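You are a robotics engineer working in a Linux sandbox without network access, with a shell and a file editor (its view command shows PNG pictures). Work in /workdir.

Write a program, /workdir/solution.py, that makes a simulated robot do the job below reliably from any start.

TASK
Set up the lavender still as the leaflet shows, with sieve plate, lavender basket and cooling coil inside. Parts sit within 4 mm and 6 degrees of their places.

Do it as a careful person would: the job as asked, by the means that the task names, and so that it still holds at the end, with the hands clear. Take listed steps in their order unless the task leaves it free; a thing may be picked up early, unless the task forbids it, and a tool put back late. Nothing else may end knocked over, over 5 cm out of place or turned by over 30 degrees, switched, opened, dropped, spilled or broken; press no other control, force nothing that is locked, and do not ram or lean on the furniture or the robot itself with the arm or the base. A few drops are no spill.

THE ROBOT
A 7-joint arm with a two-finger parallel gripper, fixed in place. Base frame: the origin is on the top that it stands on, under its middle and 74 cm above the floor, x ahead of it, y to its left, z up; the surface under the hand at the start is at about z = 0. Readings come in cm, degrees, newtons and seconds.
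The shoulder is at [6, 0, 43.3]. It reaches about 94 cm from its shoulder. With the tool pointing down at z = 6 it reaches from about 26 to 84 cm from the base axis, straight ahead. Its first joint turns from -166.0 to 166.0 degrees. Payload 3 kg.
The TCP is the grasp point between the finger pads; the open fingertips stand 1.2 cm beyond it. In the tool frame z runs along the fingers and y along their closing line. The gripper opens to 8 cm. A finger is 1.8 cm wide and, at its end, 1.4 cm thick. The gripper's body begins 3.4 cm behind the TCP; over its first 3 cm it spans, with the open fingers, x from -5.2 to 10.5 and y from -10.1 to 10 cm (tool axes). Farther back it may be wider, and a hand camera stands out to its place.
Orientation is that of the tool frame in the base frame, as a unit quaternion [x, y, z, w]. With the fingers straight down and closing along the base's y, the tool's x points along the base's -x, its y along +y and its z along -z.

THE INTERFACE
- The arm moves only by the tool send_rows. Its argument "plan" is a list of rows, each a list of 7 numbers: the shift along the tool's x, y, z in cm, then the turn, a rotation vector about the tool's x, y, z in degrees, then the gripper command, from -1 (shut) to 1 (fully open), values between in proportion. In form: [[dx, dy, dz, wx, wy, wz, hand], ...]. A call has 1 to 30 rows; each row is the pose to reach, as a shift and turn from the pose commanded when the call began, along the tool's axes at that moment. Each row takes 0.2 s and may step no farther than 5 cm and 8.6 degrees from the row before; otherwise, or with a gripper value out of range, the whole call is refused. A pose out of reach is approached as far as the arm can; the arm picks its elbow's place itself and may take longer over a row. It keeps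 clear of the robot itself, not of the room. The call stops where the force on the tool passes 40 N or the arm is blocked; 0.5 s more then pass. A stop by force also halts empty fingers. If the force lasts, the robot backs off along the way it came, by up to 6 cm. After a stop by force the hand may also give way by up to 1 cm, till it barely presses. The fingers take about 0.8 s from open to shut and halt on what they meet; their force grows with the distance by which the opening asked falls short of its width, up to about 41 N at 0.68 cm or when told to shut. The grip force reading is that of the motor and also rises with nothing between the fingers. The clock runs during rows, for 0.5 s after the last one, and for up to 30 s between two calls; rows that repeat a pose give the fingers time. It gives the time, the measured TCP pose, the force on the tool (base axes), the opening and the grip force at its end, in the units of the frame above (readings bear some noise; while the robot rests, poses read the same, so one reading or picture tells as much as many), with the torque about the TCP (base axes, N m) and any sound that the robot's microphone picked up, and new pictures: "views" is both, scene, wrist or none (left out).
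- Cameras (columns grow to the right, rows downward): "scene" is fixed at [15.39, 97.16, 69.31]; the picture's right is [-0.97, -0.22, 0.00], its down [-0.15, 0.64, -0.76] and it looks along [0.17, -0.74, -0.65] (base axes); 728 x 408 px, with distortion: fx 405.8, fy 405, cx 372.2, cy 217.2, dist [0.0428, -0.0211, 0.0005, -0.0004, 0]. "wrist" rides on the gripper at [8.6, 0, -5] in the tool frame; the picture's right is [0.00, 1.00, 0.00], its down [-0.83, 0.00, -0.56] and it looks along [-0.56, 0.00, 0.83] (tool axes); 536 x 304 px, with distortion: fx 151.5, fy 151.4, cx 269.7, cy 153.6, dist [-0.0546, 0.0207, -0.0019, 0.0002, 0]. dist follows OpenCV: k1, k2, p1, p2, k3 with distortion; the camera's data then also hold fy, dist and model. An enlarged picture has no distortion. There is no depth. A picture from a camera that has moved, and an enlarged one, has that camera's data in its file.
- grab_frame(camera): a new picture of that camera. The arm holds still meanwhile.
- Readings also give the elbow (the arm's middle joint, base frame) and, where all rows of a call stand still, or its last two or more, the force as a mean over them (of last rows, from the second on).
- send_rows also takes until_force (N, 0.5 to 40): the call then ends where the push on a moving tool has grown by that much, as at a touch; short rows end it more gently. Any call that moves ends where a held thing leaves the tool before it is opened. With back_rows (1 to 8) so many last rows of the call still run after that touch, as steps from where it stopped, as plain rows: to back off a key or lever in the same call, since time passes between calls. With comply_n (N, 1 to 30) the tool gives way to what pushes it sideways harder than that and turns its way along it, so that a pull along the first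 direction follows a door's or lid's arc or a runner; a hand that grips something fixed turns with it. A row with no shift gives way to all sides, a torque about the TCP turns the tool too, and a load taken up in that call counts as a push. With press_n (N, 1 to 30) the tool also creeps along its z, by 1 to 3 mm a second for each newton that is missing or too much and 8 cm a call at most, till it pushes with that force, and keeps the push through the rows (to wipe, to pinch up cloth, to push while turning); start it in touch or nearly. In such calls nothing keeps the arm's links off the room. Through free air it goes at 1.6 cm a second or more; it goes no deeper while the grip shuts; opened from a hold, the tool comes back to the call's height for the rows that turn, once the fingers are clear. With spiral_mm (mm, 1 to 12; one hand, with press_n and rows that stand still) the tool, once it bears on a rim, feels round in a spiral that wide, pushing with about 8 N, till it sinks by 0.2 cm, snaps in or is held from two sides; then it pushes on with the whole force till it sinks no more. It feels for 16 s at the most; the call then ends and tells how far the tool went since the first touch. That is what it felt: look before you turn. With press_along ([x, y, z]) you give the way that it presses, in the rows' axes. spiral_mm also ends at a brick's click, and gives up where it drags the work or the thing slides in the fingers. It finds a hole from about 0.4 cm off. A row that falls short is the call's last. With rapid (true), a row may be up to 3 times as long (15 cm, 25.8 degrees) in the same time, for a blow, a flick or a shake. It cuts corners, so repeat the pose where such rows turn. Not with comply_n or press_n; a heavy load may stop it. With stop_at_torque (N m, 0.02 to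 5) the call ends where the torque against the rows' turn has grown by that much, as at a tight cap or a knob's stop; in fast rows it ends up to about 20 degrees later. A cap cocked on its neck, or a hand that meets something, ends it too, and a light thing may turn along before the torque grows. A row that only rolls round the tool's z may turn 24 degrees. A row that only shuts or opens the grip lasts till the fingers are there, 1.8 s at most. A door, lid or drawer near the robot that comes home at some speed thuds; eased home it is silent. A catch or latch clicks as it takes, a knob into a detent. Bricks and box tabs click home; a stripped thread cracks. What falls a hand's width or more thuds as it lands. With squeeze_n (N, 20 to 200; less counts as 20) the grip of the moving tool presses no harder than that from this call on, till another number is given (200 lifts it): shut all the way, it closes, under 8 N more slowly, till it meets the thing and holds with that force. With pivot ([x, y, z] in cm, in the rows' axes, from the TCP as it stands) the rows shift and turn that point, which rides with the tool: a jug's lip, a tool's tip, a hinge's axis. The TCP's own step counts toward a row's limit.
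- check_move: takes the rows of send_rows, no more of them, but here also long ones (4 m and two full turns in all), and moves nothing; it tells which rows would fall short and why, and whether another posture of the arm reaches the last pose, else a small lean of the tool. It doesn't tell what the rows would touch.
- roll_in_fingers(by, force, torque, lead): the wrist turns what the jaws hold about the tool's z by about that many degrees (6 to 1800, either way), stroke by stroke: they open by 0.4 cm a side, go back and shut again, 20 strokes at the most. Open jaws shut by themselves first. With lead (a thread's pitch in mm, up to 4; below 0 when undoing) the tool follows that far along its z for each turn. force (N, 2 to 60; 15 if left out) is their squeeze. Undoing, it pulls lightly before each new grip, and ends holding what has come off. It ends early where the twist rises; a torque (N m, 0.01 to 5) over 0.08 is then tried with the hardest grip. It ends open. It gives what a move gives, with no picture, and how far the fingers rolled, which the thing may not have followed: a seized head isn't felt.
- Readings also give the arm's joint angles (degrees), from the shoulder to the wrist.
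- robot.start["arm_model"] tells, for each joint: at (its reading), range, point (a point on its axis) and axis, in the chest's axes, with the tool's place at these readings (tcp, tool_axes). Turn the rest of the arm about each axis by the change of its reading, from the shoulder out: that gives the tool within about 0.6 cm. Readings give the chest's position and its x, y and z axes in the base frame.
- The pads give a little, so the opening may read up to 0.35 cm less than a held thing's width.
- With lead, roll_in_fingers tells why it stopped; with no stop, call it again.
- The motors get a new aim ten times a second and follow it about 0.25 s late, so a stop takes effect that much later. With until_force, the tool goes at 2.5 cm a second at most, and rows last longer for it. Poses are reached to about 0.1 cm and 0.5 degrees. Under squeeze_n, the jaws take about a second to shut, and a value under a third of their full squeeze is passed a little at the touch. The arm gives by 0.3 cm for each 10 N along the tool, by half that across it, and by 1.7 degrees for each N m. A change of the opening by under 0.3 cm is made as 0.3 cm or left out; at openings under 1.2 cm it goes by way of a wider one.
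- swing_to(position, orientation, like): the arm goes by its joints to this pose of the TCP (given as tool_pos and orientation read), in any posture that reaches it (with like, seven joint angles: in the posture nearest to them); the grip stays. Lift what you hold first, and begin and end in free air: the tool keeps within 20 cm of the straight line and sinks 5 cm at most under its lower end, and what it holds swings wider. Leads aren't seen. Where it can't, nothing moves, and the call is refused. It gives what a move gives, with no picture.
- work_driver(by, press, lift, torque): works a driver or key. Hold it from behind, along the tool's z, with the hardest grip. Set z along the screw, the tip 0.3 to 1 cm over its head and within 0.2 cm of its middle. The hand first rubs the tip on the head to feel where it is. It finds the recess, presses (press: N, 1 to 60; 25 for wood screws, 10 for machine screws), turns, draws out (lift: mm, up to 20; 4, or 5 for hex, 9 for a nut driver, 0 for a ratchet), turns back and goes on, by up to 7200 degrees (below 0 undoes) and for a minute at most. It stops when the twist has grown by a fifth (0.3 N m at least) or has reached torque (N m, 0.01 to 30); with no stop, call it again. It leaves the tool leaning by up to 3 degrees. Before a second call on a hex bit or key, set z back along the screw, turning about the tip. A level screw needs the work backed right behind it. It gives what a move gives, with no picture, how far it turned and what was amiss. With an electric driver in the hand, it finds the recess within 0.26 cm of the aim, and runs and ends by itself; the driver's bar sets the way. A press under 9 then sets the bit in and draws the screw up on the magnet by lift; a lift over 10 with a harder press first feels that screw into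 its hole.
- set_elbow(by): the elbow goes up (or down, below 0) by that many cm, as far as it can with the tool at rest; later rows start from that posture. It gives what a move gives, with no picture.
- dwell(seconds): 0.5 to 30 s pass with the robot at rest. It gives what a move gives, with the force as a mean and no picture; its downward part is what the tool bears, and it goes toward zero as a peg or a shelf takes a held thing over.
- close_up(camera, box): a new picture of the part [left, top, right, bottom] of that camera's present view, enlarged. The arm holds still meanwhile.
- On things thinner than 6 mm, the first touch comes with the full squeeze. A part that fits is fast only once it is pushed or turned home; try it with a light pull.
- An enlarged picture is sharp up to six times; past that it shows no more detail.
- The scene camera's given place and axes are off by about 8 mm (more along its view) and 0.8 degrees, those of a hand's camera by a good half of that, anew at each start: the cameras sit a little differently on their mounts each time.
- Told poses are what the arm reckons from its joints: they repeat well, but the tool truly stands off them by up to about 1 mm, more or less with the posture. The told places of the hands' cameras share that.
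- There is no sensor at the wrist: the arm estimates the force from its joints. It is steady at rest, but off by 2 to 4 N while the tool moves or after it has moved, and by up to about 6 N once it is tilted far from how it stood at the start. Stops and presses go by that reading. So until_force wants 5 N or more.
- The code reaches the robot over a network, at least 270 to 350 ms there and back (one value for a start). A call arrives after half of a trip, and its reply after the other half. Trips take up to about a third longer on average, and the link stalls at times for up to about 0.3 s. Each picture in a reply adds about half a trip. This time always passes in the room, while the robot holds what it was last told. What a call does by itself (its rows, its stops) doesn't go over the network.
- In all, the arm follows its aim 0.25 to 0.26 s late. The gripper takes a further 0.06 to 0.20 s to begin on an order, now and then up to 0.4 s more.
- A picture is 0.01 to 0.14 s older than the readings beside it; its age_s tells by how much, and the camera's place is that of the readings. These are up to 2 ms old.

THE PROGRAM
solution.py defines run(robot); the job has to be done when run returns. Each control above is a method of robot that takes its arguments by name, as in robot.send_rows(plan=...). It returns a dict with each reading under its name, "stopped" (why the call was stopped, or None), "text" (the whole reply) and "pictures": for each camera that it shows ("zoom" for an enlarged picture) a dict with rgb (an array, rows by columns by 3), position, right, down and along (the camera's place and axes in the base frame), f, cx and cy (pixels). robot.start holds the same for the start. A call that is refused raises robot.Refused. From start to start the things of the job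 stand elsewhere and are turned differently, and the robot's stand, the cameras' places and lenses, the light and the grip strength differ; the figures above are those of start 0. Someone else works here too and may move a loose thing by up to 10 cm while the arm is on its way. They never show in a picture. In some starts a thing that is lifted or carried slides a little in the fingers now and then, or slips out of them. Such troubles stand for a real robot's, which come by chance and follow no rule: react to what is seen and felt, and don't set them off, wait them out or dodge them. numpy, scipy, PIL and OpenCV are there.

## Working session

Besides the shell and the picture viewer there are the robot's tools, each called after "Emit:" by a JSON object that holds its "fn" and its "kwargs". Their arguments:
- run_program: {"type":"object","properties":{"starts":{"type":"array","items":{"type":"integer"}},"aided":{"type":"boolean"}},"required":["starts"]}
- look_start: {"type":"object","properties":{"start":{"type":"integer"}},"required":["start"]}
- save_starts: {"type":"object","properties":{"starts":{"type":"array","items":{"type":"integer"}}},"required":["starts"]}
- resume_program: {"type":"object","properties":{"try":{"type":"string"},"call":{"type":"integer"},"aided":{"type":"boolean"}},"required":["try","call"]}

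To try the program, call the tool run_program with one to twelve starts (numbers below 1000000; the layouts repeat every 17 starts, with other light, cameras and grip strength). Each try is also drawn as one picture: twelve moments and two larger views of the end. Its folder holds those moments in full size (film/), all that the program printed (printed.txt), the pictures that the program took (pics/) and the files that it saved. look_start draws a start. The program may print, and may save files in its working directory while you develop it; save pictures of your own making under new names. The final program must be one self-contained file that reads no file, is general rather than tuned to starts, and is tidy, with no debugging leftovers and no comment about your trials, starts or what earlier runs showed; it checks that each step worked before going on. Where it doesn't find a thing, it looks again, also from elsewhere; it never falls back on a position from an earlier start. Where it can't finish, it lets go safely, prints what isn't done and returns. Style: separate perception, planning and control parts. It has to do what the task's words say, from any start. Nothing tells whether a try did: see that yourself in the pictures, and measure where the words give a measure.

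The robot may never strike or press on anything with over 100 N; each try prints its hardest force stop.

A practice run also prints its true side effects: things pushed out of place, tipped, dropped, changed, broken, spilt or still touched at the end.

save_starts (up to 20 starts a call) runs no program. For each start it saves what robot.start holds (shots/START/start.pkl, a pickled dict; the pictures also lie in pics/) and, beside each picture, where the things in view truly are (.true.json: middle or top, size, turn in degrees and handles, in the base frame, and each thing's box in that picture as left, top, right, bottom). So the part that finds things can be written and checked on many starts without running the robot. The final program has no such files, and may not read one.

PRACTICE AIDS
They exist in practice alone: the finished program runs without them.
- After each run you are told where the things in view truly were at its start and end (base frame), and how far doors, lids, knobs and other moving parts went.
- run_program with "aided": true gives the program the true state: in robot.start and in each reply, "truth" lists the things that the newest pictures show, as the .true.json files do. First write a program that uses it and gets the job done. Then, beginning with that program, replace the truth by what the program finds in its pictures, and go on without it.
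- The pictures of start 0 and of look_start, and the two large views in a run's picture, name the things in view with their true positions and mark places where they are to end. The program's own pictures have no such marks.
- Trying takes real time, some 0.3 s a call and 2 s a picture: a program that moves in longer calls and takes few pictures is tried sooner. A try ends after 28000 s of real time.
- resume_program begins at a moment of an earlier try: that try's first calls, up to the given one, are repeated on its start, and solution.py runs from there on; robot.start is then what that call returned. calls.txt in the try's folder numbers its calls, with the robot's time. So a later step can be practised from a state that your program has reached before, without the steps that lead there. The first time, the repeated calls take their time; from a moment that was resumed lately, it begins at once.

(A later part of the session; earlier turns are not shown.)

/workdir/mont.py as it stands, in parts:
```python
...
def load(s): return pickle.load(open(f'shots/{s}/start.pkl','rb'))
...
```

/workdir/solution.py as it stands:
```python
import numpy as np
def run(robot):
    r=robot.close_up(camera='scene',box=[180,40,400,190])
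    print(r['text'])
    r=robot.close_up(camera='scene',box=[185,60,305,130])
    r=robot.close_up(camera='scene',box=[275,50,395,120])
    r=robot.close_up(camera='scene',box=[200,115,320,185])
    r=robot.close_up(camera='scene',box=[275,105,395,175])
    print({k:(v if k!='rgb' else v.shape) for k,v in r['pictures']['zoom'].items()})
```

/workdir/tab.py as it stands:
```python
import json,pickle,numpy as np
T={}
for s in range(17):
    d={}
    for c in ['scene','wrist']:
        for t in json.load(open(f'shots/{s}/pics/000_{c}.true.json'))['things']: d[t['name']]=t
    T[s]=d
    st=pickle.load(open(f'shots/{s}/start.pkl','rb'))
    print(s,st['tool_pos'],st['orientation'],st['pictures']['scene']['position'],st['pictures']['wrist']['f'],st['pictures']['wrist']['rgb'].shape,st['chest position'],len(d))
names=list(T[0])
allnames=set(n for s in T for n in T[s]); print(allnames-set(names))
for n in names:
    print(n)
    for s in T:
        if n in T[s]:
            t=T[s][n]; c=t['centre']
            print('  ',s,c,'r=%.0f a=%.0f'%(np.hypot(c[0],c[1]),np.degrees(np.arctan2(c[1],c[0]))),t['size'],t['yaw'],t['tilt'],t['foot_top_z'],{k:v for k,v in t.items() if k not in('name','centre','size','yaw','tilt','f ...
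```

Emit:
{"fn": "run_program", "kwargs": {"starts": [6], "aided": true}}

```text
start 6: the program ran to its end; ended at 2 s after 5 calls; force stops 0; side effects: none; picture: runs/003_start6/film.png
truly, at the start (base frame, cm): still stand middle [26.3, 7.7, 6.7], turned -88.0 degrees; spirit burner middle [3.7, 31.7, 2.3], turned -6.0 degrees; large ring middle [22.2, 34.4, 0.5], turned 4.0 degrees; boiler middle [40.6, 33.7, 3.9], turned 167.0 degrees; sieve plate middle [34.2, 44.2, 1.2], turned 6.0 degrees; short column middle [34.6, 60.7, 3.8], turned 77.0 degrees; lavender basket middle [21.1, 47.9, 3.6], turned 75.0 degrees; onion dome middle [20.5, 61.4, 3.5], turned -135.0 degrees; blue flask middle [15.5, -14.5, 2.6], turned -69.0 degrees; funnel middle [49.7, -10.2, 1.8], turned 27.0 degrees; small ring middle [25.7, -21.4, 0.5], turned -86.0 degrees; tall cooler middle [14.4, -27.9, 5.0], turned -65.0 degrees; cooling coil middle [47.5, 12.4, 2.3], turned -46.0 degrees; swan neck middle [42.1, -26.7, 5.7], turned -89.0 degrees; thermometer middle [48.7, -29.8, 1.4], turned 155.0 degrees; oil phial middle [64.5, -4.0, 4.0], turned -70.0 degrees
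truly, at the end (base frame, cm): still stand middle [26.3, 7.7, 6.7], turned -88.0 degrees; spirit burner middle [3.7, 31.7, 2.3], turned -6.0 degrees; large ring middle [22.2, 34.4, 0.5], turned 4.0 degrees; boiler middle [40.6, 33.7, 3.9], turned 167.0 degrees; sieve plate middle [34.2, 44.2, 1.2], turned 6.0 degrees; short column middle [34.6, 60.7, 3.8], turned 77.0 degrees; lavender basket middle [21.1, 47.9, 3.6], turned 75.0 degrees; onion dome middle [20.5, 61.4, 3.5], turned -135.0 degrees; blue flask middle [15.5, -14.5, 2.6], turned -69.0 degrees; funnel middle [49.7, -10.2, 1.8], turned 27.0 degrees; small ring middle [25.7, -21.4, 0.5], turned -86.0 degrees; tall cooler middle [14.4, -27.9, 5.0], turned -65.0 degrees; cooling coil middle [47.5, 12.4, 2.3], turned -46.0 degrees; swan neck middle [42.1, -26.7, 5.7], turned -89.0 degrees; thermometer middle [48.7, -29.8, 1.4], turned 155.0 degrees; oil phial middle [64.5, -4.0, 4.0], turned -70.0 degrees
2.73 times; it has an f, cx and cy of its own
{'position': array([  3.7 ,  36.89, 113.85]), 'right': array([-0.2338, -0.9723,  0.    ]), 'down': array([-0.9421,  0.2265, -0.2474]), 'along': array([ 0.2406, -0.0578, -0.9689]), 'f': 2586.4, 'cx': 580.4, 'cy': 655.1, 'age_s': 0.062, 'rgb': (409, 728, 3)}
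```

```bash
cd /workdir; ls -R runs/003_start6; cat runs/003_start6/calls.txt; cat runs/003_start6/printed.txt
```

```text
runs/003_start6:
calls.txt
film
film.png
pics
printed.txt
solution.py

runs/003_start6/film:
00_0s.png
01_0s.png
02_0s.png
03_0s.png
04_0s.png
05_0s.png
06_2s.png
07_2s.png
08_2s.png
09_2s.png
10_2s.png
11_2s.png

runs/003_start6/pics:
000_scene.json
000_scene.png
000_wrist.json
000_wrist.png
001_zoom.json
001_zoom.png
002_zoom.json
002_zoom.png
003_zoom.json
003_zoom.png
004_zoom.json
004_zoom.png
005_zoom.json
005_zoom.png
1 0.2 s close_up
2 0.7 s close_up
3 1.1 s close_up
4 1.6 s close_up
5 2.1 s close_up
2.73 times; it has an f, cx and cy of its own
{'position': array([  3.7 ,  36.89, 113.85]), 'right': array([-0.2338, -0.9723,  0.    ]), 'down': array([-0.9421,  0.2265, -0.2474]), 'along': array([ 0.2406, -0.0578, -0.9689]), 'f': 2586.4, 'cx': 580.4, 'cy': 655.1, 'age_s': 0.062, 'rgb': (409, 728, 3)}
```

View /workdir/runs/003_start6/film.png

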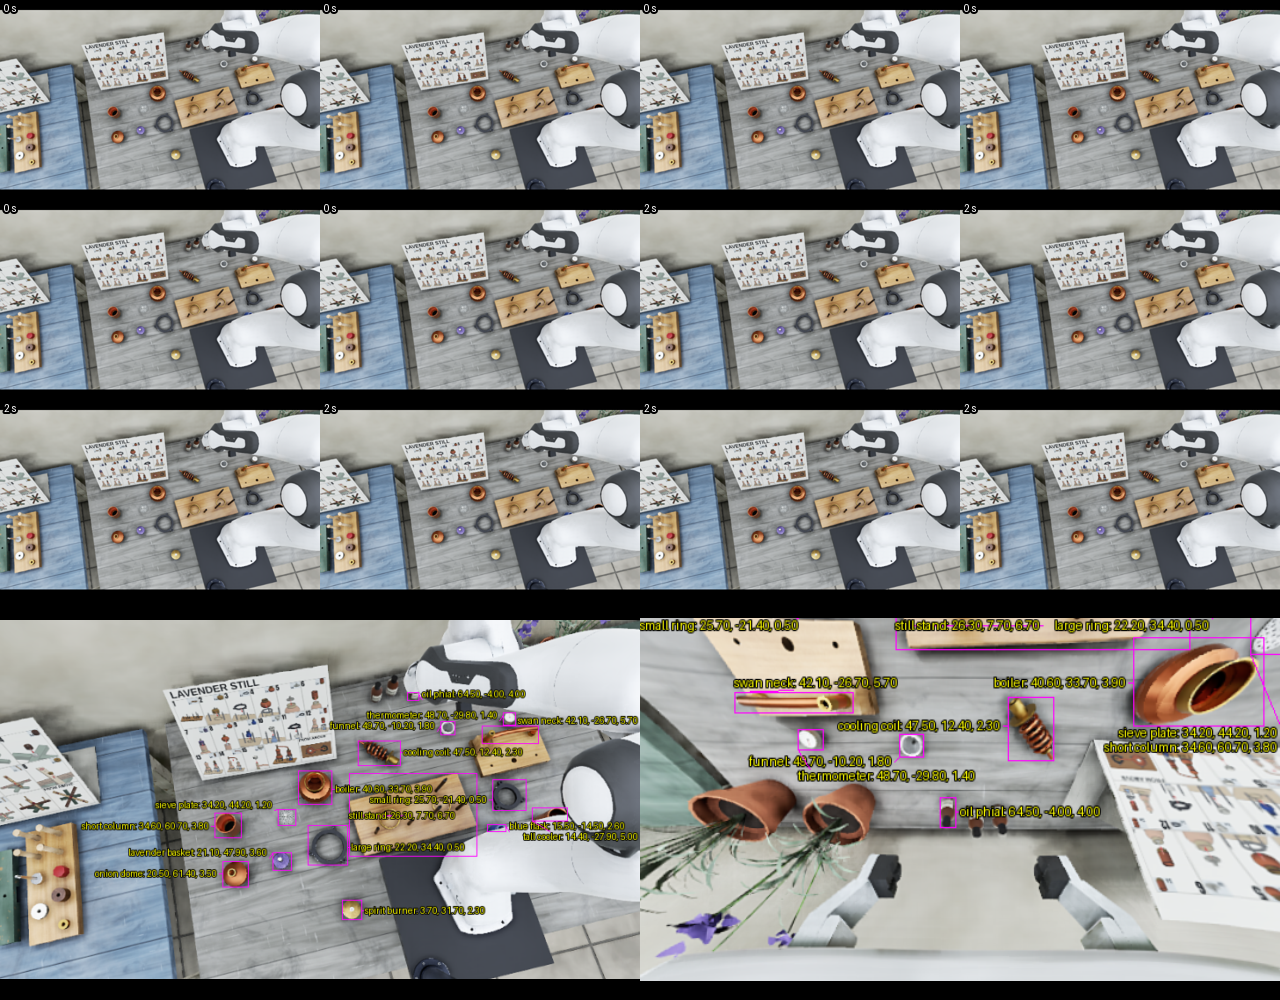

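```bash
cd /workdir; python3 -c "
import cv2,numpy as np
ims=[cv2.imread(f'runs/003_start6/pics/00{i}_zoom.png') for i in range(2,6)]
print([i.shape for i in ims])
cv2.imwrite('v/a.png',np.vstack([np.hstack(ims[:2]),np.hstack(ims[2:])]))
"
```

```text
[(409, 728, 3), (409, 728, 3), (409, 728, 3), (409, 728, 3)]
```

View /workdir/v/a.png

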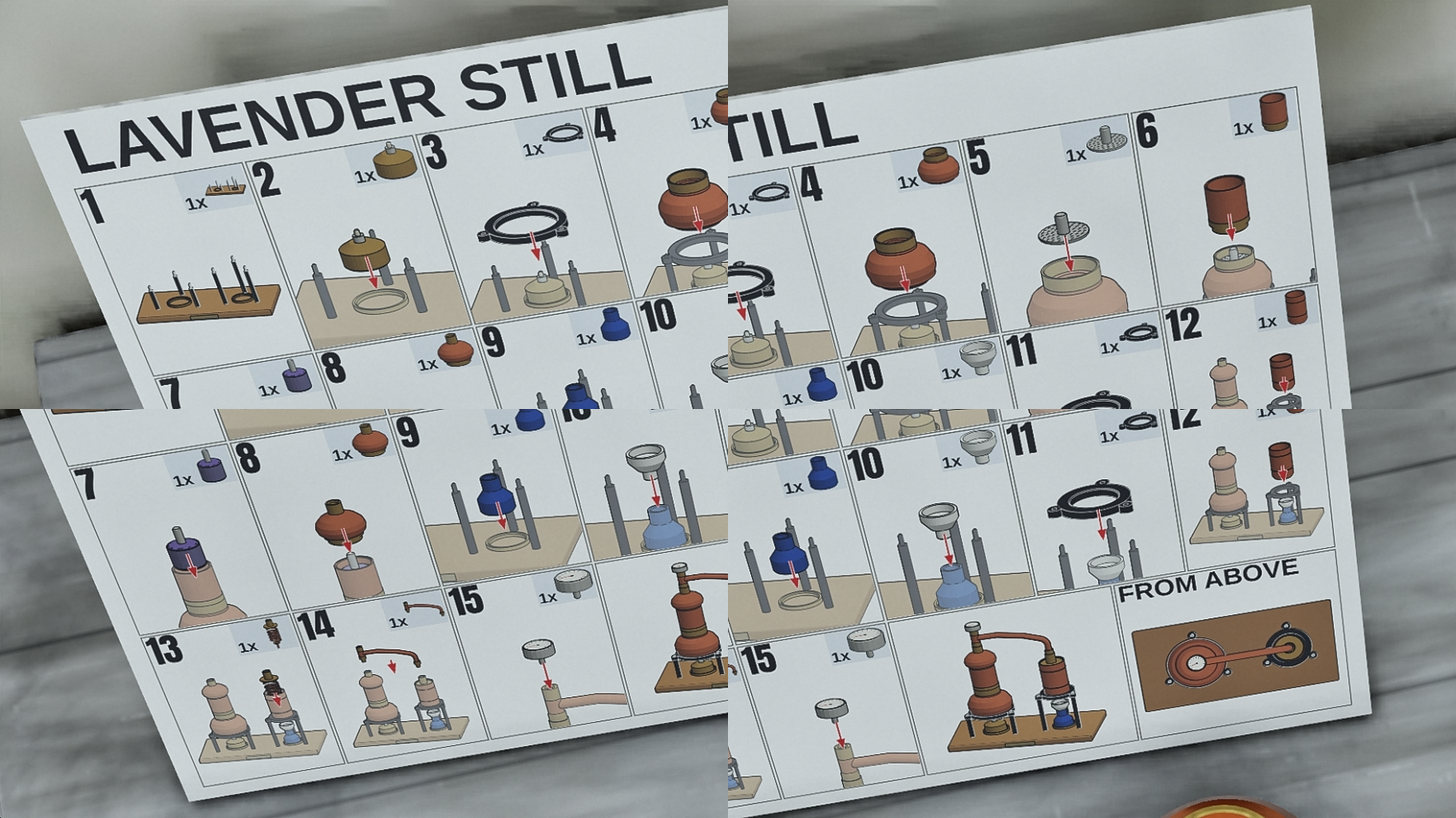

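```bash
cd /workdir
mkdir -p dev; cat > dev/xlib.py <<'E'
import numpy as np, pickle, os, time, cv2
from scipy.spatial.transform import Rotation as Rot
CAM_P=np.array([8.6,0,-5.]); 
def unit(v): v=np.asarray(v,float); return v/np.linalg.norm(v)
def down(yaw, tilt=0.):
    """yaw: direction in which the camera looks (deg); tilt>0: fingers point outwards along it"""
    R0=np.array([[-1,0,0],[0,1,0],[0,0,-1.]])
    return Rot.from_euler('z',yaw,degrees=True).as_matrix()@Rot.from_euler('y',-tilt,degrees=True).as_matrix()@R0
class X:
    def __init__(s,robot):
        s.r=robot; s.log=[]; s.upd(robot.start); s.pc=s.p.copy(); s.Rc=s.R.copy(); s.g=1.
        s.truth={}; s.note(robot.start,'start')
    def upd(s,r):
        if 'tool_pos' in r:
            s.last=r; s.p=np.array(r['tool_pos'],float); s.R=Rot.from_quat(r['orientation']).as_matrix()
    def note(s,r,tag):
        for t in (r.get('truth') or []): s.truth[t['name']]=t
        for c,p in (r.get('pictures') or {}).items():
            q=dict(p); q['png']=cv2.imencode('.png',q.pop('rgb'))[1]
            s.log.append(dict(tag=tag,cam=c,pic=q,p=s.p.copy(),R=s.R.copy(),q=s.last.get('joint angles'),w=s.last.get('gripper_width'),truth=r.get('truth')))
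    def move(s,p,R=None,g=None,step=4.,ang=7.,hold=2,**kw):
        R=s.Rc if R is None else R; p=np.asarray(p,float); g=s.g if g is None else g
        s.g=g
        rv=Rot.from_matrix(s.Rc.T@R).as_rotvec(degrees=True); d=p-s.pc
        n=max(1,int(np.ceil(max(np.linalg.norm(d)/step,np.linalg.norm(rv)/ang))))
        p0,R0=s.pc.copy(),s.Rc.copy()
        W=[(p0+d*k/n,R0@Rot.from_rotvec(rv*k/n,degrees=True).as_matrix()) for k in range(1,n+1)]
        W+= [W[-1]]*hold
        for i in range(0,len(W),30):
            ch=W[i:i+30]
            rows=[[*(s.Rc.T@(a-s.pc)),*Rot.from_matrix(s.Rc.T@b).as_rotvec(degrees=True),g] for a,b in ch]
            r=s.r.send_rows(plan=[[float(v) for v in row] for row in rows],views='none',**kw); s.upd(r)
            s.pc,s.Rc=ch[-1][0].copy(),ch[-1][1].copy()
            if r['stopped'] or np.linalg.norm(s.p-s.pc)>.6:
                print('STOP',r['stopped'],s.p,s.pc,r['text']); s.pc,s.Rc=s.p.copy(),s.R.copy(); return r
        return r
    def shot(s,tag,cam='wrist'):
        r=s.r.grab_frame(camera=cam); s.upd(r); s.note(r,tag); return r['pictures'][cam]
    def zoom(s,tag,P,size,cam='wrist'):
        if cam=='wrist':
            c=s.p+s.R@CAM_P; A=s.R@np.array([[0,1,0],[-.826,0,-.5637],[-.5637,0,.826]]).T; pic=s.r.start['pictures'].get('wrist'); W,H=536,304
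        else:
            pic=s.r.start['pictures']['scene']; c=pic['position']; A=np.array([pic['right'],pic['down'],pic['along']]).T; W,H=728,408
        v=A.T@(np.asarray(P)-c); u=pic['f']*v[:2]/v[2]+[pic['cx'],pic['cy']]
        h=max(H/12,pic['f']*size/2/v[2]); w=h*W/H
        u=np.clip(u,[w,h],[W-w,H-h])
        r=s.r.close_up(camera=cam,box=[int(u[0]-w),int(u[1]-h),int(u[0]+w),int(u[1]+h)]); s.upd(r); s.note(r,tag); return r['pictures']['zoom']
    def lookpose(s,P,yaw,tilt,dist):
        R=down(yaw,tilt); a=R@np.array([-.5637,0,.826])
        return np.asarray(P)-a*dist-R@CAM_P,R
    def save(s,name='log.pkl'):
        pickle.dump(s.log,open(name,'wb'))
E
cat > dev/e1.py <<'E'
def run(robot):
    print(os.getcwd(),os.listdir('.'),os.path.exists('/workdir/dev'))
    x=X(robot)
    print(robot.start.keys())
    t0=time.time()
    x.zoom('hand',x.p+[0,0,8],32,'scene')
    r=x.move([45,5,33],down(0)); print(r['text'],r.keys(),time.time()-t0)
    x.zoom('hand',x.p+[0,0,6],24,'scene')
    for yaw in (45,90,-45):
        r=x.move([45,5,33],down(yaw)); print(r['tool_pos'],r['orientation'],r['joint angles'],time.time()-t0)
        x.zoom('hand',x.p+[0,0,6],24,'scene'); print(time.time()-t0)
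    r=robot.close_up(camera='wrist',box=[200,50,300,150]); print(r['text'],r.keys(),r['pictures']['zoom']['rgb'].shape)
    r=robot.close_up(camera='wrist',box=[0,0,536,304]); print(r['text'],r['pictures']['zoom']['rgb'].shape)
    r=robot.close_up(camera='wrist',box=[200,50,230,150]); print(r['text'],r['pictures']['zoom']['rgb'].shape)
    r=robot.grab_frame(camera='wrist'); print(r['text'],r.keys())
    print(robot.check_move(plan=[[50,0,0,0,0,0,1]]))
    x.save()
E
cat dev/xlib.py dev/e1.py > solution.py
```

```text
(no output)
```

Emit:
{"fn": "run_program", "kwargs": {"starts": [10], "aided": true}}

```text
start 10: the program ran to its end; ended at 18 s after 14 calls; force stops 0; side effects: none; picture: runs/004_start10/film.png
truly, at the start (base frame, cm): still stand middle [35.0, 7.9, 6.7], turned -174.0 degrees; spirit burner middle [42.2, 58.5, 2.3], turned -177.0 degrees; large ring middle [27.7, 37.3, 0.5], turned -93.0 degrees; boiler middle [43.2, 35.6, 3.9], turned -72.0 degrees; sieve plate middle [11.1, 29.9, 1.2], turned 82.0 degrees; short column middle [39.7, 49.0, 3.8], turned 30.0 degrees; lavender basket middle [24.0, 52.4, 3.6], turned 125.0 degrees; onion dome middle [30.6, 24.6, 3.5], turned -117.0 degrees; blue flask middle [20.1, -12.5, 2.6], turned -66.0 degrees; funnel middle [33.0, -39.4, 1.8], turned -149.0 degrees; small ring middle [30.0, -17.0, 0.5], turned -95.0 degrees; tall cooler middle [15.3, -28.4, 5.0], turned -75.0 degrees; cooling coil middle [42.8, -13.4, 7.0], turned -97.0 degrees; swan neck middle [48.9, -21.2, 5.7], turned -97.0 degrees; thermometer middle [31.4, -30.4, 1.4], turned 70.0 degrees; leaflet middle [60.9, 43.0, 13.3], turned -90.0 degrees
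truly, at the end (base frame, cm): still stand middle [35.0, 7.9, 6.7], turned -174.0 degrees; spirit burner middle [42.2, 58.5, 2.3], turned -177.0 degrees; large ring middle [27.7, 37.3, 0.5], turned -93.0 degrees; boiler middle [43.2, 35.6, 3.9], turned -72.0 degrees; sieve plate middle [11.1, 29.9, 1.2], turned 82.0 degrees; short column middle [39.7, 49.0, 3.8], turned 30.0 degrees; lavender basket middle [24.0, 52.4, 3.6], turned 125.0 degrees; onion dome middle [30.6, 24.6, 3.5], turned -117.0 degrees; blue flask middle [20.1, -12.5, 2.6], turned -66.0 degrees; funnel middle [33.0, -39.4, 1.8], turned -149.0 degrees; small ring middle [30.0, -17.0, 0.5], turned -95.0 degrees; tall cooler middle [15.3, -28.4, 5.0], turned -75.0 degrees; cooling coil middle [42.8, -13.4, 7.0], turned -97.0 degrees; swan neck middle [48.9, -21.2, 5.7], turned -97.0 degrees; thermometer middle [31.4, -30.4, 1.4], turned 70.0 degrees; oil phial middle [64.5, -4.0, 4.0], turned -70.0 degrees
dict_keys(['stopped', 'text', '2.99 times; it has an f, cx and cy of its own', 'truth', 'pictures']) (306, 536, 3)
0.97 times; it has an f, cx and cy of its own (306, 536, 3)
2.99 times; it has an f, cx and cy of its own (306, 536, 3)
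taken dict_keys(['stopped', 'text', 'taken', 'truth', 'pictures'])
{'stopped': None, 'text': 'every row is in reach', 'every row is in reach': '', 'truth': [{'name': 'still stand', 'centre': [35.0, 7.9, 6.7], 'size': [34.0, 17.0, 13.4], 'yaw': -174.0, 'tilt': 0, 'foot_top_z': [0.0, 13.4]}, {'name': 'spirit burner', 'centre': [42.2, 58.5, 2.3], 'size': [5.0, 5.0, 4.5], 'yaw': -177.0, 'tilt': 0, 'foot_top_z': [0.0, 4.5]}, {'name': 'large ring', 'centre': [27.7, 37.3, 0.5], 'size': [11.5, 11.8, 1.0], 'yaw': -93.0, 'tilt': 0, 'foot_top_z': [0.0, 1.0]}, {'name': 'boiler', 'centre': [43.2, 35.6, 3.9], 'size': [9.8, 10.0, 7.8], 'yaw': -72.0, 'tilt': 0, 'foot_top_z': [0.0, 7.8]}, {'name': 'sieve plate', 'centre': [11.1, 29.9, 1.2], 'size': [5.0, 5.0, 2.4], 'yaw': 82.0, 'tilt': 0, 'foot_top_z': [0.0, 2.4]}, {'name': 'short column', 'centre': [39.7, 49.0, 3.8], 'size': [5.8, 5.8, 7.5], 'yaw': 30.0, 'tilt': 0, 'foot_top_z': [0.0, 7.5]}, {'name': 'lavender basket', 'centre': [24.0, 52.4, 3.6], 'size': [4.7, 4.7, 7.1], 'yaw': 125.0, 'tilt': 0, 'foot_top_z': [0.0, 7.1]}, {'name': 'onion dome', 'centre': [30.6, 24.6, 3.5], 'size': [7.0, 7.2, 7.0], 'yaw': -117.0, 'tilt': 0, 'foot_top_z': [0.0, 7.0]}, {'name': 'blue flask', 'centre': [20.1, -12.5, 2.6], 'size': [4.4, 4.4, 5.2], 'yaw': -66.0, 'tilt': 0, 'foot_top_z': [0.0, 5.2]}, {'name': 'funnel', 'centre': [33.0, -39.4, 1.8], 'size': [4.0, 4.0, 3.6], 'yaw': -149.0, 'tilt': 0, 'foot_top_z': [0.0, 3.6]}, {'name': 'small ring', 'centre': [30.0, -17.0, 0.5], 'size': [9.5, 9.4, 1.0], 'yaw': -95.0, 'tilt': 0, 'foot_top_z': [0.0, 1.0]}, {'name': 'tall cooler', 'centre': [15.3, -28.4, 5.0], 'size': [5.7, 5.8, 10.0], 'yaw': -75.0, 'tilt': 0, 'foot_top_z': [0.0, 10.0]}, {'name': 'cooling coil', 'centre': [42.8, -13.4, 7.0], 'size': [5.1, 5.1, 14.0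], 'yaw': -97.0, 'tilt': 0, 'foot_top_z': [0.0, 14.0]}, {'name': 'swan neck', 'centre': [48.9, -21.2, 5.7], 'size': [18.0, 2.0, 10.1], 'yaw': -97.0, 'tilt': 0, 'foot_top_z': [0.6, 10.7]}, {'name': 'thermometer', 'centre': [31.4, -30.4, 1.4], 'size': [3.4, 3.4, 2.8], 'yaw': 70.0, 'tilt': 0, 'foot_top_z': [0.0, 2.8]}, {'name': 'oil phial', 'centre': [64.5, -4.0, 4.0], 'size': [3.4, 3.4, 8.0], 'yaw': -70.0, 'tilt': 0, 'foot_top_z': [0.0, 8.0]}], 'pictures': {}}
```

```bash
cd /workdir; ls runs/004_start10 runs/004_start10/pics; cut -c1-700 runs/004_start10/printed.txt | head -40; cat runs/004_start10/calls.txt
cat > dev/mo.py <<'E'
import sys,cv2,numpy as np,glob
def mont(ims,cols,out,scale=1,labels=None):
    h=max(i.shape[0] for i in ims); w=max(i.shape[1] for i in ims); L=[]
    for k,i in enumerate(ims):
        c=np.zeros((h,w,3),np.uint8); c[:i.shape[0],:i.shape[1]]=i
        if scale!=1: c=cv2.resize(c,None,fx=scale,fy=scale,interpolation=cv2.INTER_CUBIC if scale>1 else cv2.INTER_AREA)
        if labels: cv2.putText(c,str(labels[k]),(4,16),0,.55,(0,0,0),3); cv2.putText(c,str(labels[k]),(4,16),0,.55,(0,255,255),1)
        L.append(c)
    while len(L)%cols: L.append(np.zeros_like(L[0]))
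    cv2.imwrite(out,np.vstack([np.hstack(L[i:i+cols]) for i in range(0,len(L),cols)]))
if __name__=='__main__':
    f=sys.argv[3:]; mont([cv2.imread(a) for a in f],int(sys.argv[1]),'v/a.png',float(sys.argv[2]),[a.split('/')[-1][:-4] for a in f])
E
python3 dev/mo.py 2 1 $(ls runs/004_start10/pics/*zoom.png | sed -n 2,5p)
```

```text
runs/004_start10:
calls.txt
film
film.png
log.pkl
pics
printed.txt
solution.py

runs/004_start10/pics:
000_scene.json
000_scene.png
000_wrist.json
000_wrist.png
001_zoom.json
001_zoom.png
003_zoom.json
003_zoom.png
006_zoom.json
006_zoom.png
008_zoom.json
008_zoom.png
011_zoom.json
011_zoom.png
012_zoom.json
012_zoom.png
013_zoom.json
013_zoom.png
014_zoom.json
014_zoom.png
015_wrist.json
015_wrist.png
/workdir/runs/004_start10 ['.link', 'solution.py', 'printed.txt', 'pics'] True
dict_keys(['stopped', 'text', 'clock', 'tool_pos', 'orientation', 'force', 'wrist_torque', 'gripper_width', 'grip_force', 'joint angles', 'elbow', 'chest position', 'chest axes', 'truth', 'pictures', 'arm_model'])
clock: 3.0
tool_pos: [44.94, 4.99, 32.98]
orientation: [0.0, 1.0, 0.0, 0.0]
force: [0.7, 0.4, 0.6]
mean force: [0.89, -0.43, 0.53]
wrist_torque: [-0.05, 0.01, -0.16]
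gripper_width: 7.99
grip_force: 0.0
joint angles: [20.4, -18.5, -13.7, 154.5, -6.2, 43.7, 12.0]
elbow: [4.41, -2.71, 75.79]
joints allow a turn about the tool's z of: [110.0, -260.0]
chest position: [0.0, -0.01, 43.3]
chest axes: [[1.0, 0.0, 0.0], [0.0, 1.0, 0.0], [0.0, 0.0, 1.0]] dict_keys(['stopped', 'text', 'clock', 'tool_pos', 'orientation', 'force', 'mean force', 'wrist_torque', 'gripper_width', 'grip_force', 'joint angles', 'elbow', "joints allow a turn about the tool's z of", 'chest position', 'chest axes', 'truth', 'pictures']) 1.7513020038604736
[44.94, 5.0, 32.94] [-0.382, 0.924, 0.0, -0.001] [28.6, -19.2, -22.1, 154.4, -10.3, 44.0, -29.9] 3.568297863006592
4.393285274505615
[44.93, 5.0, 32.96] [0.707, -0.707, 0.001, 0.001] [34.9, -20.3, -28.7, 154.3, -13.9, 44.5, -72.3] 5.45684289932251
6.113845348358154
[44.96, 4.99, 32.93] [0.383, 0.924, 0.0, 0.001] [15.0, -18.1, -8.0, 154.6, -3.7, 43.4, 55.1] 7.901236534118652
8.70186161994934
2.99 times; it has an f, cx and cy of its own dict_keys(['stopped', 'text', '2.99 times; it has an f, cx and cy of its own', 'truth', 'pictures']) (306, 536, 3)
0.97 times; it has an f, cx and cy of its own (306, 536, 3)
2.99 times; it has an f, cx and cy of its own (306, 536, 3)
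taken dict_keys(['stopped', 'text', 'taken', 'truth', 'pictures'])
{'stopped': None, 'text': 'every row is in reach', 'every row is in reach': '', 'truth': [{'name': 'still stand', 'centre': [35.0, 7.9, 6.7], 'size': [34.0, 17.0, 13.4], 'yaw': -174.0, 'tilt': 0, 'foot_top_z': [0.0, 13.4]}, {'name': 'spirit burner', 'centre': [42.2, 58.5, 2.3], 'size': [5.0, 5.0, 4.5], 'yaw': -177.0, 'tilt': 0, 'foot_top_z': [0.0, 4.5]}, {'name': 'large ring', 'centre': [27.7, 37.3, 0.5], 'size': [11.5, 11.8, 1.0], 'yaw': -93.0, 'tilt': 0, 'foot_top_z': [0.0, 1.0]}, {'name': 'boiler', 'centre': [43.2, 35.6, 3.9], 'size': [9.8, 10.0, 7.8], 'yaw': -72.0, 'tilt': 0, 'foot_top_z': [0.0, 7.8]}, {'name': 'sieve plate', 'centre': [11.1, 29.9, 1.2], 'size': [5.0, 5.0, 2.4], 'yaw': 8
1 0.2 s close_up
2 3.0 s send_rows
3 3.3 s close_up
4 6.2 s send_rows
5 6.5 s close_up
6 9.4 s send_rows
7 9.7 s close_up
8 15.2 s send_rows
9 15.5 s close_up
10 16.0 s close_up
11 16.5 s close_up
12 17.0 s close_up
13 17.5 s grab_frame
14 18.1 s check_move
```

View /workdir/v/a.png

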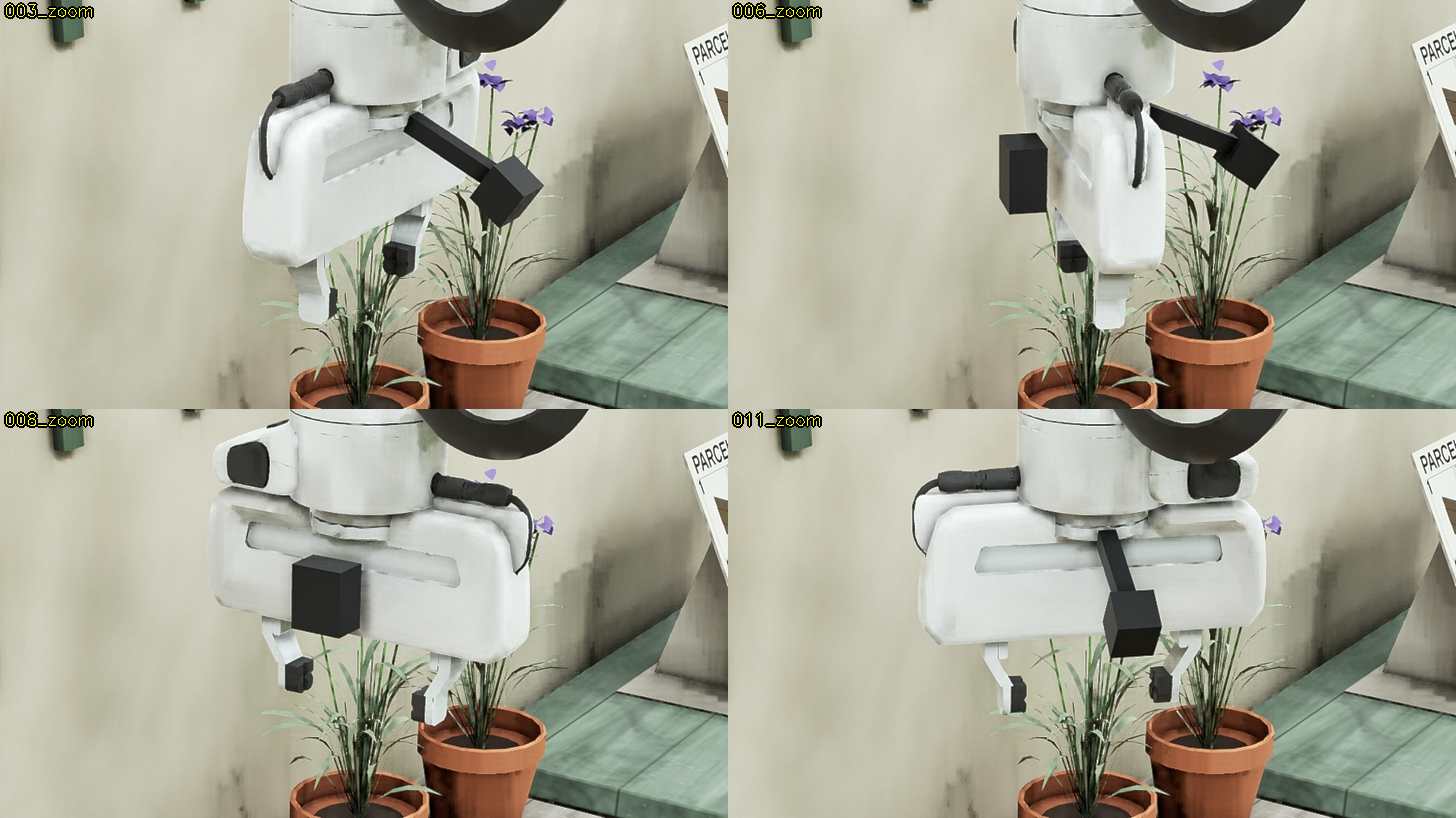

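```bash
cd /workdir; python3 - <<'E'
import json
for s in range(17):
    for c in ['scene','wrist']:
        for t in json.load(open(f'shots/{s}/pics/000_{c}.true.json'))['things']:
            if t['name'] in ('leaflet', 'parts board', 'lavender plant') and c=='scene': print(s,{k:v for k,v in t.items() if k!='box'})
E
cat > dev/e2.py <<'E'
def run(robot):
    x=X(robot)
    x.move(x.p+[0,0,6])
    T=dict(x.truth)
    order=sorted([n for n in T if n not in('leaflet','oil phial','lavender plant','parts board')],key=lambda n:-np.arctan2(T[n]['centre'][1],T[n]['centre'][0]))
    for n in order:
        t=T[n]; c=np.array(t['centre']); sz=max(t['size'])
        az=np.degrees(np.arctan2(c[1],c[0]-6)); r=np.hypot(c[0]-6,c[1])
        yaw=az if r>45 else az+90
        if r<45 and az>50: yaw=az+110
        d=np.array([np.cos(np.radians(yaw)),np.sin(np.radians(yaw)),0])
        R=down(yaw)
        for back,h in ((0,24),(19,23)):
            cam=np.array([c[0],c[1],h+(4 if sz>15 else 0)])-d*back
            p=cam-R@CAM_P
            if np.hypot(p[0]-6,p[1])<27: p[:2]=[6,0]+unit(p[:2]-[6,0])*27
            x.move([*x.pc[:2],max(x.pc[2],24)],hold=0)
            x.move([*p[:2],24],R,hold=0)
            x.move(p,R)
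            x.zoom(n,c,sz*1.25 if sz<15 else 14)
            x.shot(n)
    x.save()
E
cat dev/xlib.py dev/e2.py > solution.py
```

```text
2 {'name': 'parts board', 'centre': [38.5, -12.0, 2.9], 'size': [21.0, 12.0, 5.8], 'yaw': -90.0, 'tilt': 0, 'foot_top_z': [0.0, 5.8]}
2 {'name': 'lavender plant', 'centre': [63.7, -15.5, 15.9], 'size': [17.5, 18.3, 31.8], 'yaw': -90.0, 'tilt': 0, 'foot_top_z': [0.0, 31.8]}
4 {'name': 'leaflet', 'centre': [61.3, 31.6, 13.3], 'size': [42.0, 19.3, 26.5], 'yaw': -90.0, 'tilt': 0, 'foot_top_z': [0.0, 26.5]}
5 {'name': 'leaflet', 'centre': [79.5, -5.2, 13.3], 'size': [42.0, 19.3, 26.5], 'yaw': -134.0, 'tilt': 0, 'foot_top_z': [0.0, 26.5]}
7 {'name': 'leaflet', 'centre': [72.2, -13.5, 13.3], 'size': [42.0, 19.3, 26.5], 'yaw': -133.0, 'tilt': 0, 'foot_top_z': [0.0, 26.5]}
10 {'name': 'leaflet', 'centre': [60.9, 43.0, 13.3], 'size': [42.0, 19.3, 26.5], 'yaw': -90.0, 'tilt': 0, 'foot_top_z': [0.0, 26.5]}
11 {'name': 'leaflet', 'centre': [60.8, 43.4, 13.3], 'size': [42.0, 19.3, 26.5], 'yaw': -88.0, 'tilt': 0, 'foot_top_z': [0.0, 26.5]}
12 {'name': 'leaflet', 'centre': [61.0, 51.8, 13.3], 'size': [42.0, 19.3, 26.5], 'yaw': -93.0, 'tilt': 0, 'foot_top_z': [0.0, 26.5]}
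13 {'name': 'lavender plant', 'centre': [27.0, -63.0, 15.9], 'size': [17.5, 18.3, 31.8], 'yaw': -135.0, 'tilt': 0, 'foot_top_z': [0.0, 31.8]}
15 {'name': 'parts board', 'centre': [38.5, -22.0, 2.9], 'size': [21.0, 12.0, 5.8], 'yaw': -90.0, 'tilt': 0, 'foot_top_z': [0.0, 5.8]}
16 {'name': 'parts board', 'centre': [12.7, -42.3, 2.9], 'size': [21.0, 12.0, 5.8], 'yaw': -135.0, 'tilt': 0, 'foot_top_z': [0.0, 5.8]}
16 {'name': 'lavender plant', 'centre': [27.0, -63.0, 15.9], 'size': [17.5, 18.3, 31.8], 'yaw': -135.0, 'tilt': 0, 'foot_top_z': [0.0, 31.8]}
```

Emit:
{"fn": "run_program", "kwargs": {"starts": [10], "aided": true}}

```text
start 10: the program ran to its end; ended at 195 s after 151 calls; force stops 0; side effects: none; picture: runs/005_start10/film.png
truly, at the start (base frame, cm): still stand middle [35.0, 7.9, 6.7], turned -174.0 degrees; spirit burner middle [42.2, 58.5, 2.3], turned -177.0 degrees; large ring middle [27.7, 37.3, 0.5], turned -93.0 degrees; boiler middle [43.2, 35.6, 3.9], turned -72.0 degrees; sieve plate middle [11.1, 29.9, 1.2], turned 82.0 degrees; short column middle [39.7, 49.0, 3.8], turned 30.0 degrees; lavender basket middle [24.0, 52.4, 3.6], turned 125.0 degrees; onion dome middle [30.6, 24.6, 3.5], turned -117.0 degrees; blue flask middle [20.1, -12.5, 2.6], turned -66.0 degrees; funnel middle [33.0, -39.4, 1.8], turned -149.0 degrees; small ring middle [30.0, -17.0, 0.5], turned -95.0 degrees; tall cooler middle [15.3, -28.4, 5.0], turned -75.0 degrees; cooling coil middle [42.8, -13.4, 7.0], turned -97.0 degrees; swan neck middle [48.9, -21.2, 5.7], turned -97.0 degrees; thermometer middle [31.4, -30.4, 1.4], turned 70.0 degrees; leaflet middle [60.9, 43.0, 13.3], turned -90.0 degrees
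truly, at the end (base frame, cm): still stand middle [35.0, 7.9, 6.7], turned -174.0 degrees; spirit burner middle [42.2, 58.5, 2.3], turned -177.0 degrees; large ring middle [27.7, 37.3, 0.5], turned -93.0 degrees; boiler middle [43.2, 35.6, 3.9], turned -72.0 degrees; sieve plate middle [11.1, 29.9, 1.2], turned 82.0 degrees; short column middle [39.7, 49.0, 3.8], turned 30.0 degrees; lavender basket middle [24.0, 52.4, 3.6], turned 125.0 degrees; onion dome middle [30.6, 24.6, 3.5], turned -117.0 degrees; blue flask middle [20.1, -12.5, 2.6], turned -66.0 degrees; funnel middle [33.0, -39.4, 1.8], turned -149.0 degrees; small ring middle [30.0, -17.0, 0.5], turned -95.0 degrees; tall cooler middle [15.3, -28.4, 5.0], turned -75.0 degrees; cooling coil middle [42.8, -13.4, 7.0], turned -97.0 degrees; swan neck middle [48.9, -21.2, 5.7], turned -97.0 degrees; thermometer middle [31.4, -30.4, 1.4], turned 70.0 degrees
41 28.44] [21.33174503 31.76316765 24.        ] clock: 10.4
tool_pos: [22.64, 29.41, 28.44]
orientation: [0.728, 0.685, 0.0, 0.0]
force: [1.7, -0.6, 0.7]
wrist_torque: [0.05, 0.24, 0.18]
gripper_width: 7.99
grip_force: 0.0
joint angles: [5.2, -40.1, 63.8, 162.7, 49.1, 49.8, 119.2]
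elbow: [-12.2, 5.81, 69.81]
out of reach, approached as far as the arm can: row 1 (row 1: the arm would meet the robot's body; short by 0.4 cm and 7.0 degrees)
joints allow a turn about the tool's z of: [0.0, -360.0]
chest position: [0.0, -0.01, 43.3]
chest axes: [[1.0, 0.0, 0.0], [0.0, 1.0, 0.0], [0.0, 0.0, 1.0]]
STOP None [22.64 29.41 28.45] [21.33174503 31.76316765 18.        ] clock: 11.5
tool_pos: [22.64, 29.41, 28.45]
orientation: [0.728, 0.685, 0.0, 0.0]
force: [1.6, -0.6, 0.6]
wrist_torque: [0.05, 0.23, 0.18]
gripper_width: 7.99
grip_force: 0.1
joint angles: [5.2, -40.1, 63.8, 162.7, 49.1, 49.8, 119.2]
elbow: [-12.2, 5.81, 69.81]
out of reach, approached as far as the arm can: row 1 (row 1: the arm would meet the robot's body; short by 1.0 cm and 7.0 degrees)
joints allow a turn about the tool's z of: [0.0, -360.0]
chest position: [0.0, -0.01, 43.3]
chest axes: [[1.0, 0.0, 0.0], [0.0, 1.0, 0.0], [0.0, 0.0, 1.0]]
STOP None [ 29.52 -10.65  24.08] [ 15.0335168  -25.44396931  24.        ] clock: 153.7
tool_pos: [29.52, -10.65, 24.08]
orientation: [-0.412, 0.911, 0.0, -0.001]
force: [1.4, 0.2, -0.6]
wrist_torque: [0.24, 0.17, 0.07]
gripper_width: 7.99
grip_force: 0.1
joint angles: [-80.8, -98.8, 88.3, 173.8, 89.2, 98.9, -123.2]
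elbow: [9.21, 32.2, 38.72]
out of reach, approached as far as the arm can: row 2 (row 2: joint 2, 4 at its end (1 is at the shoulder); short by 3.4 cm and 0.0 degrees)
joints allow a turn about the tool's z of: [240.0, -80.0]
chest position: [0.0, -0.01, 43.3]
chest axes: [[1.0, 0.0, 0.0], [0.0, 1.0, 0.0], [0.0, 0.0, 1.0]]
STOP None [ 29.21 -11.09  23.86] [ 15.0335168  -25.44396931  18.        ] clock: 154.7
tool_pos: [29.21, -11.09, 23.86]
orientation: [-0.412, 0.911, 0.0, -0.001]
force: [1.3, 0.8, 0.8]
wrist_torque: [-0.15, 0.27, -0.08]
gripper_width: 7.99
grip_force: 0.1
joint angles: [-81.7, -98.4, 88.8, 174.0, 89.6, 98.6, -124.2]
elbow: [9.61, 32.1, 38.8]
out of reach, approached as far as the arm can: row 1 (row 1: joint 2, 4 at its end (1 is at the shoulder); short by 3.0 cm and 0.0 degrees)
joints allow a turn about the tool's z of: [240.0, -80.0]
chest position: [0.0, -0.01, 43.3]
chest axes: [[1.0, 0.0, 0.0], [0.0, 1.0, 0.0], [0.0, 0.0, 1.0]]
```

```bash
cd /workdir; cat > dev/lg.py <<'E'
import pickle,cv2,numpy as np,sys,glob
sys.path.insert(0,'/workdir/dev')
from mo import mont
def load(run,name='log.pkl'):
    d=glob.glob(f'/workdir/runs/{run:03d}_*')[0]
    L=pickle.load(open(d+'/'+name,'rb'))
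    for e in L: e['pic']['rgb']=cv2.imdecode(e['pic']['png'],1)
    return L
def bgr(e): return e['pic']['rgb'][:,:,::-1].copy()
E
python3 - <<'E'
import sys; sys.path.insert(0,'dev')
from lg import *
L=[(i,e) for i,e in enumerate(load(5)) if e['cam']=='zoom']
for k in range(3):
    S=L[k*12:k*12+12]
    mont([bgr(e)[:,68:468] for i,e in S],4,f'v/a{k}.png',1,[f"{i} {e['tag']}" for i,e in S])
E
```

```text
(no output)
```

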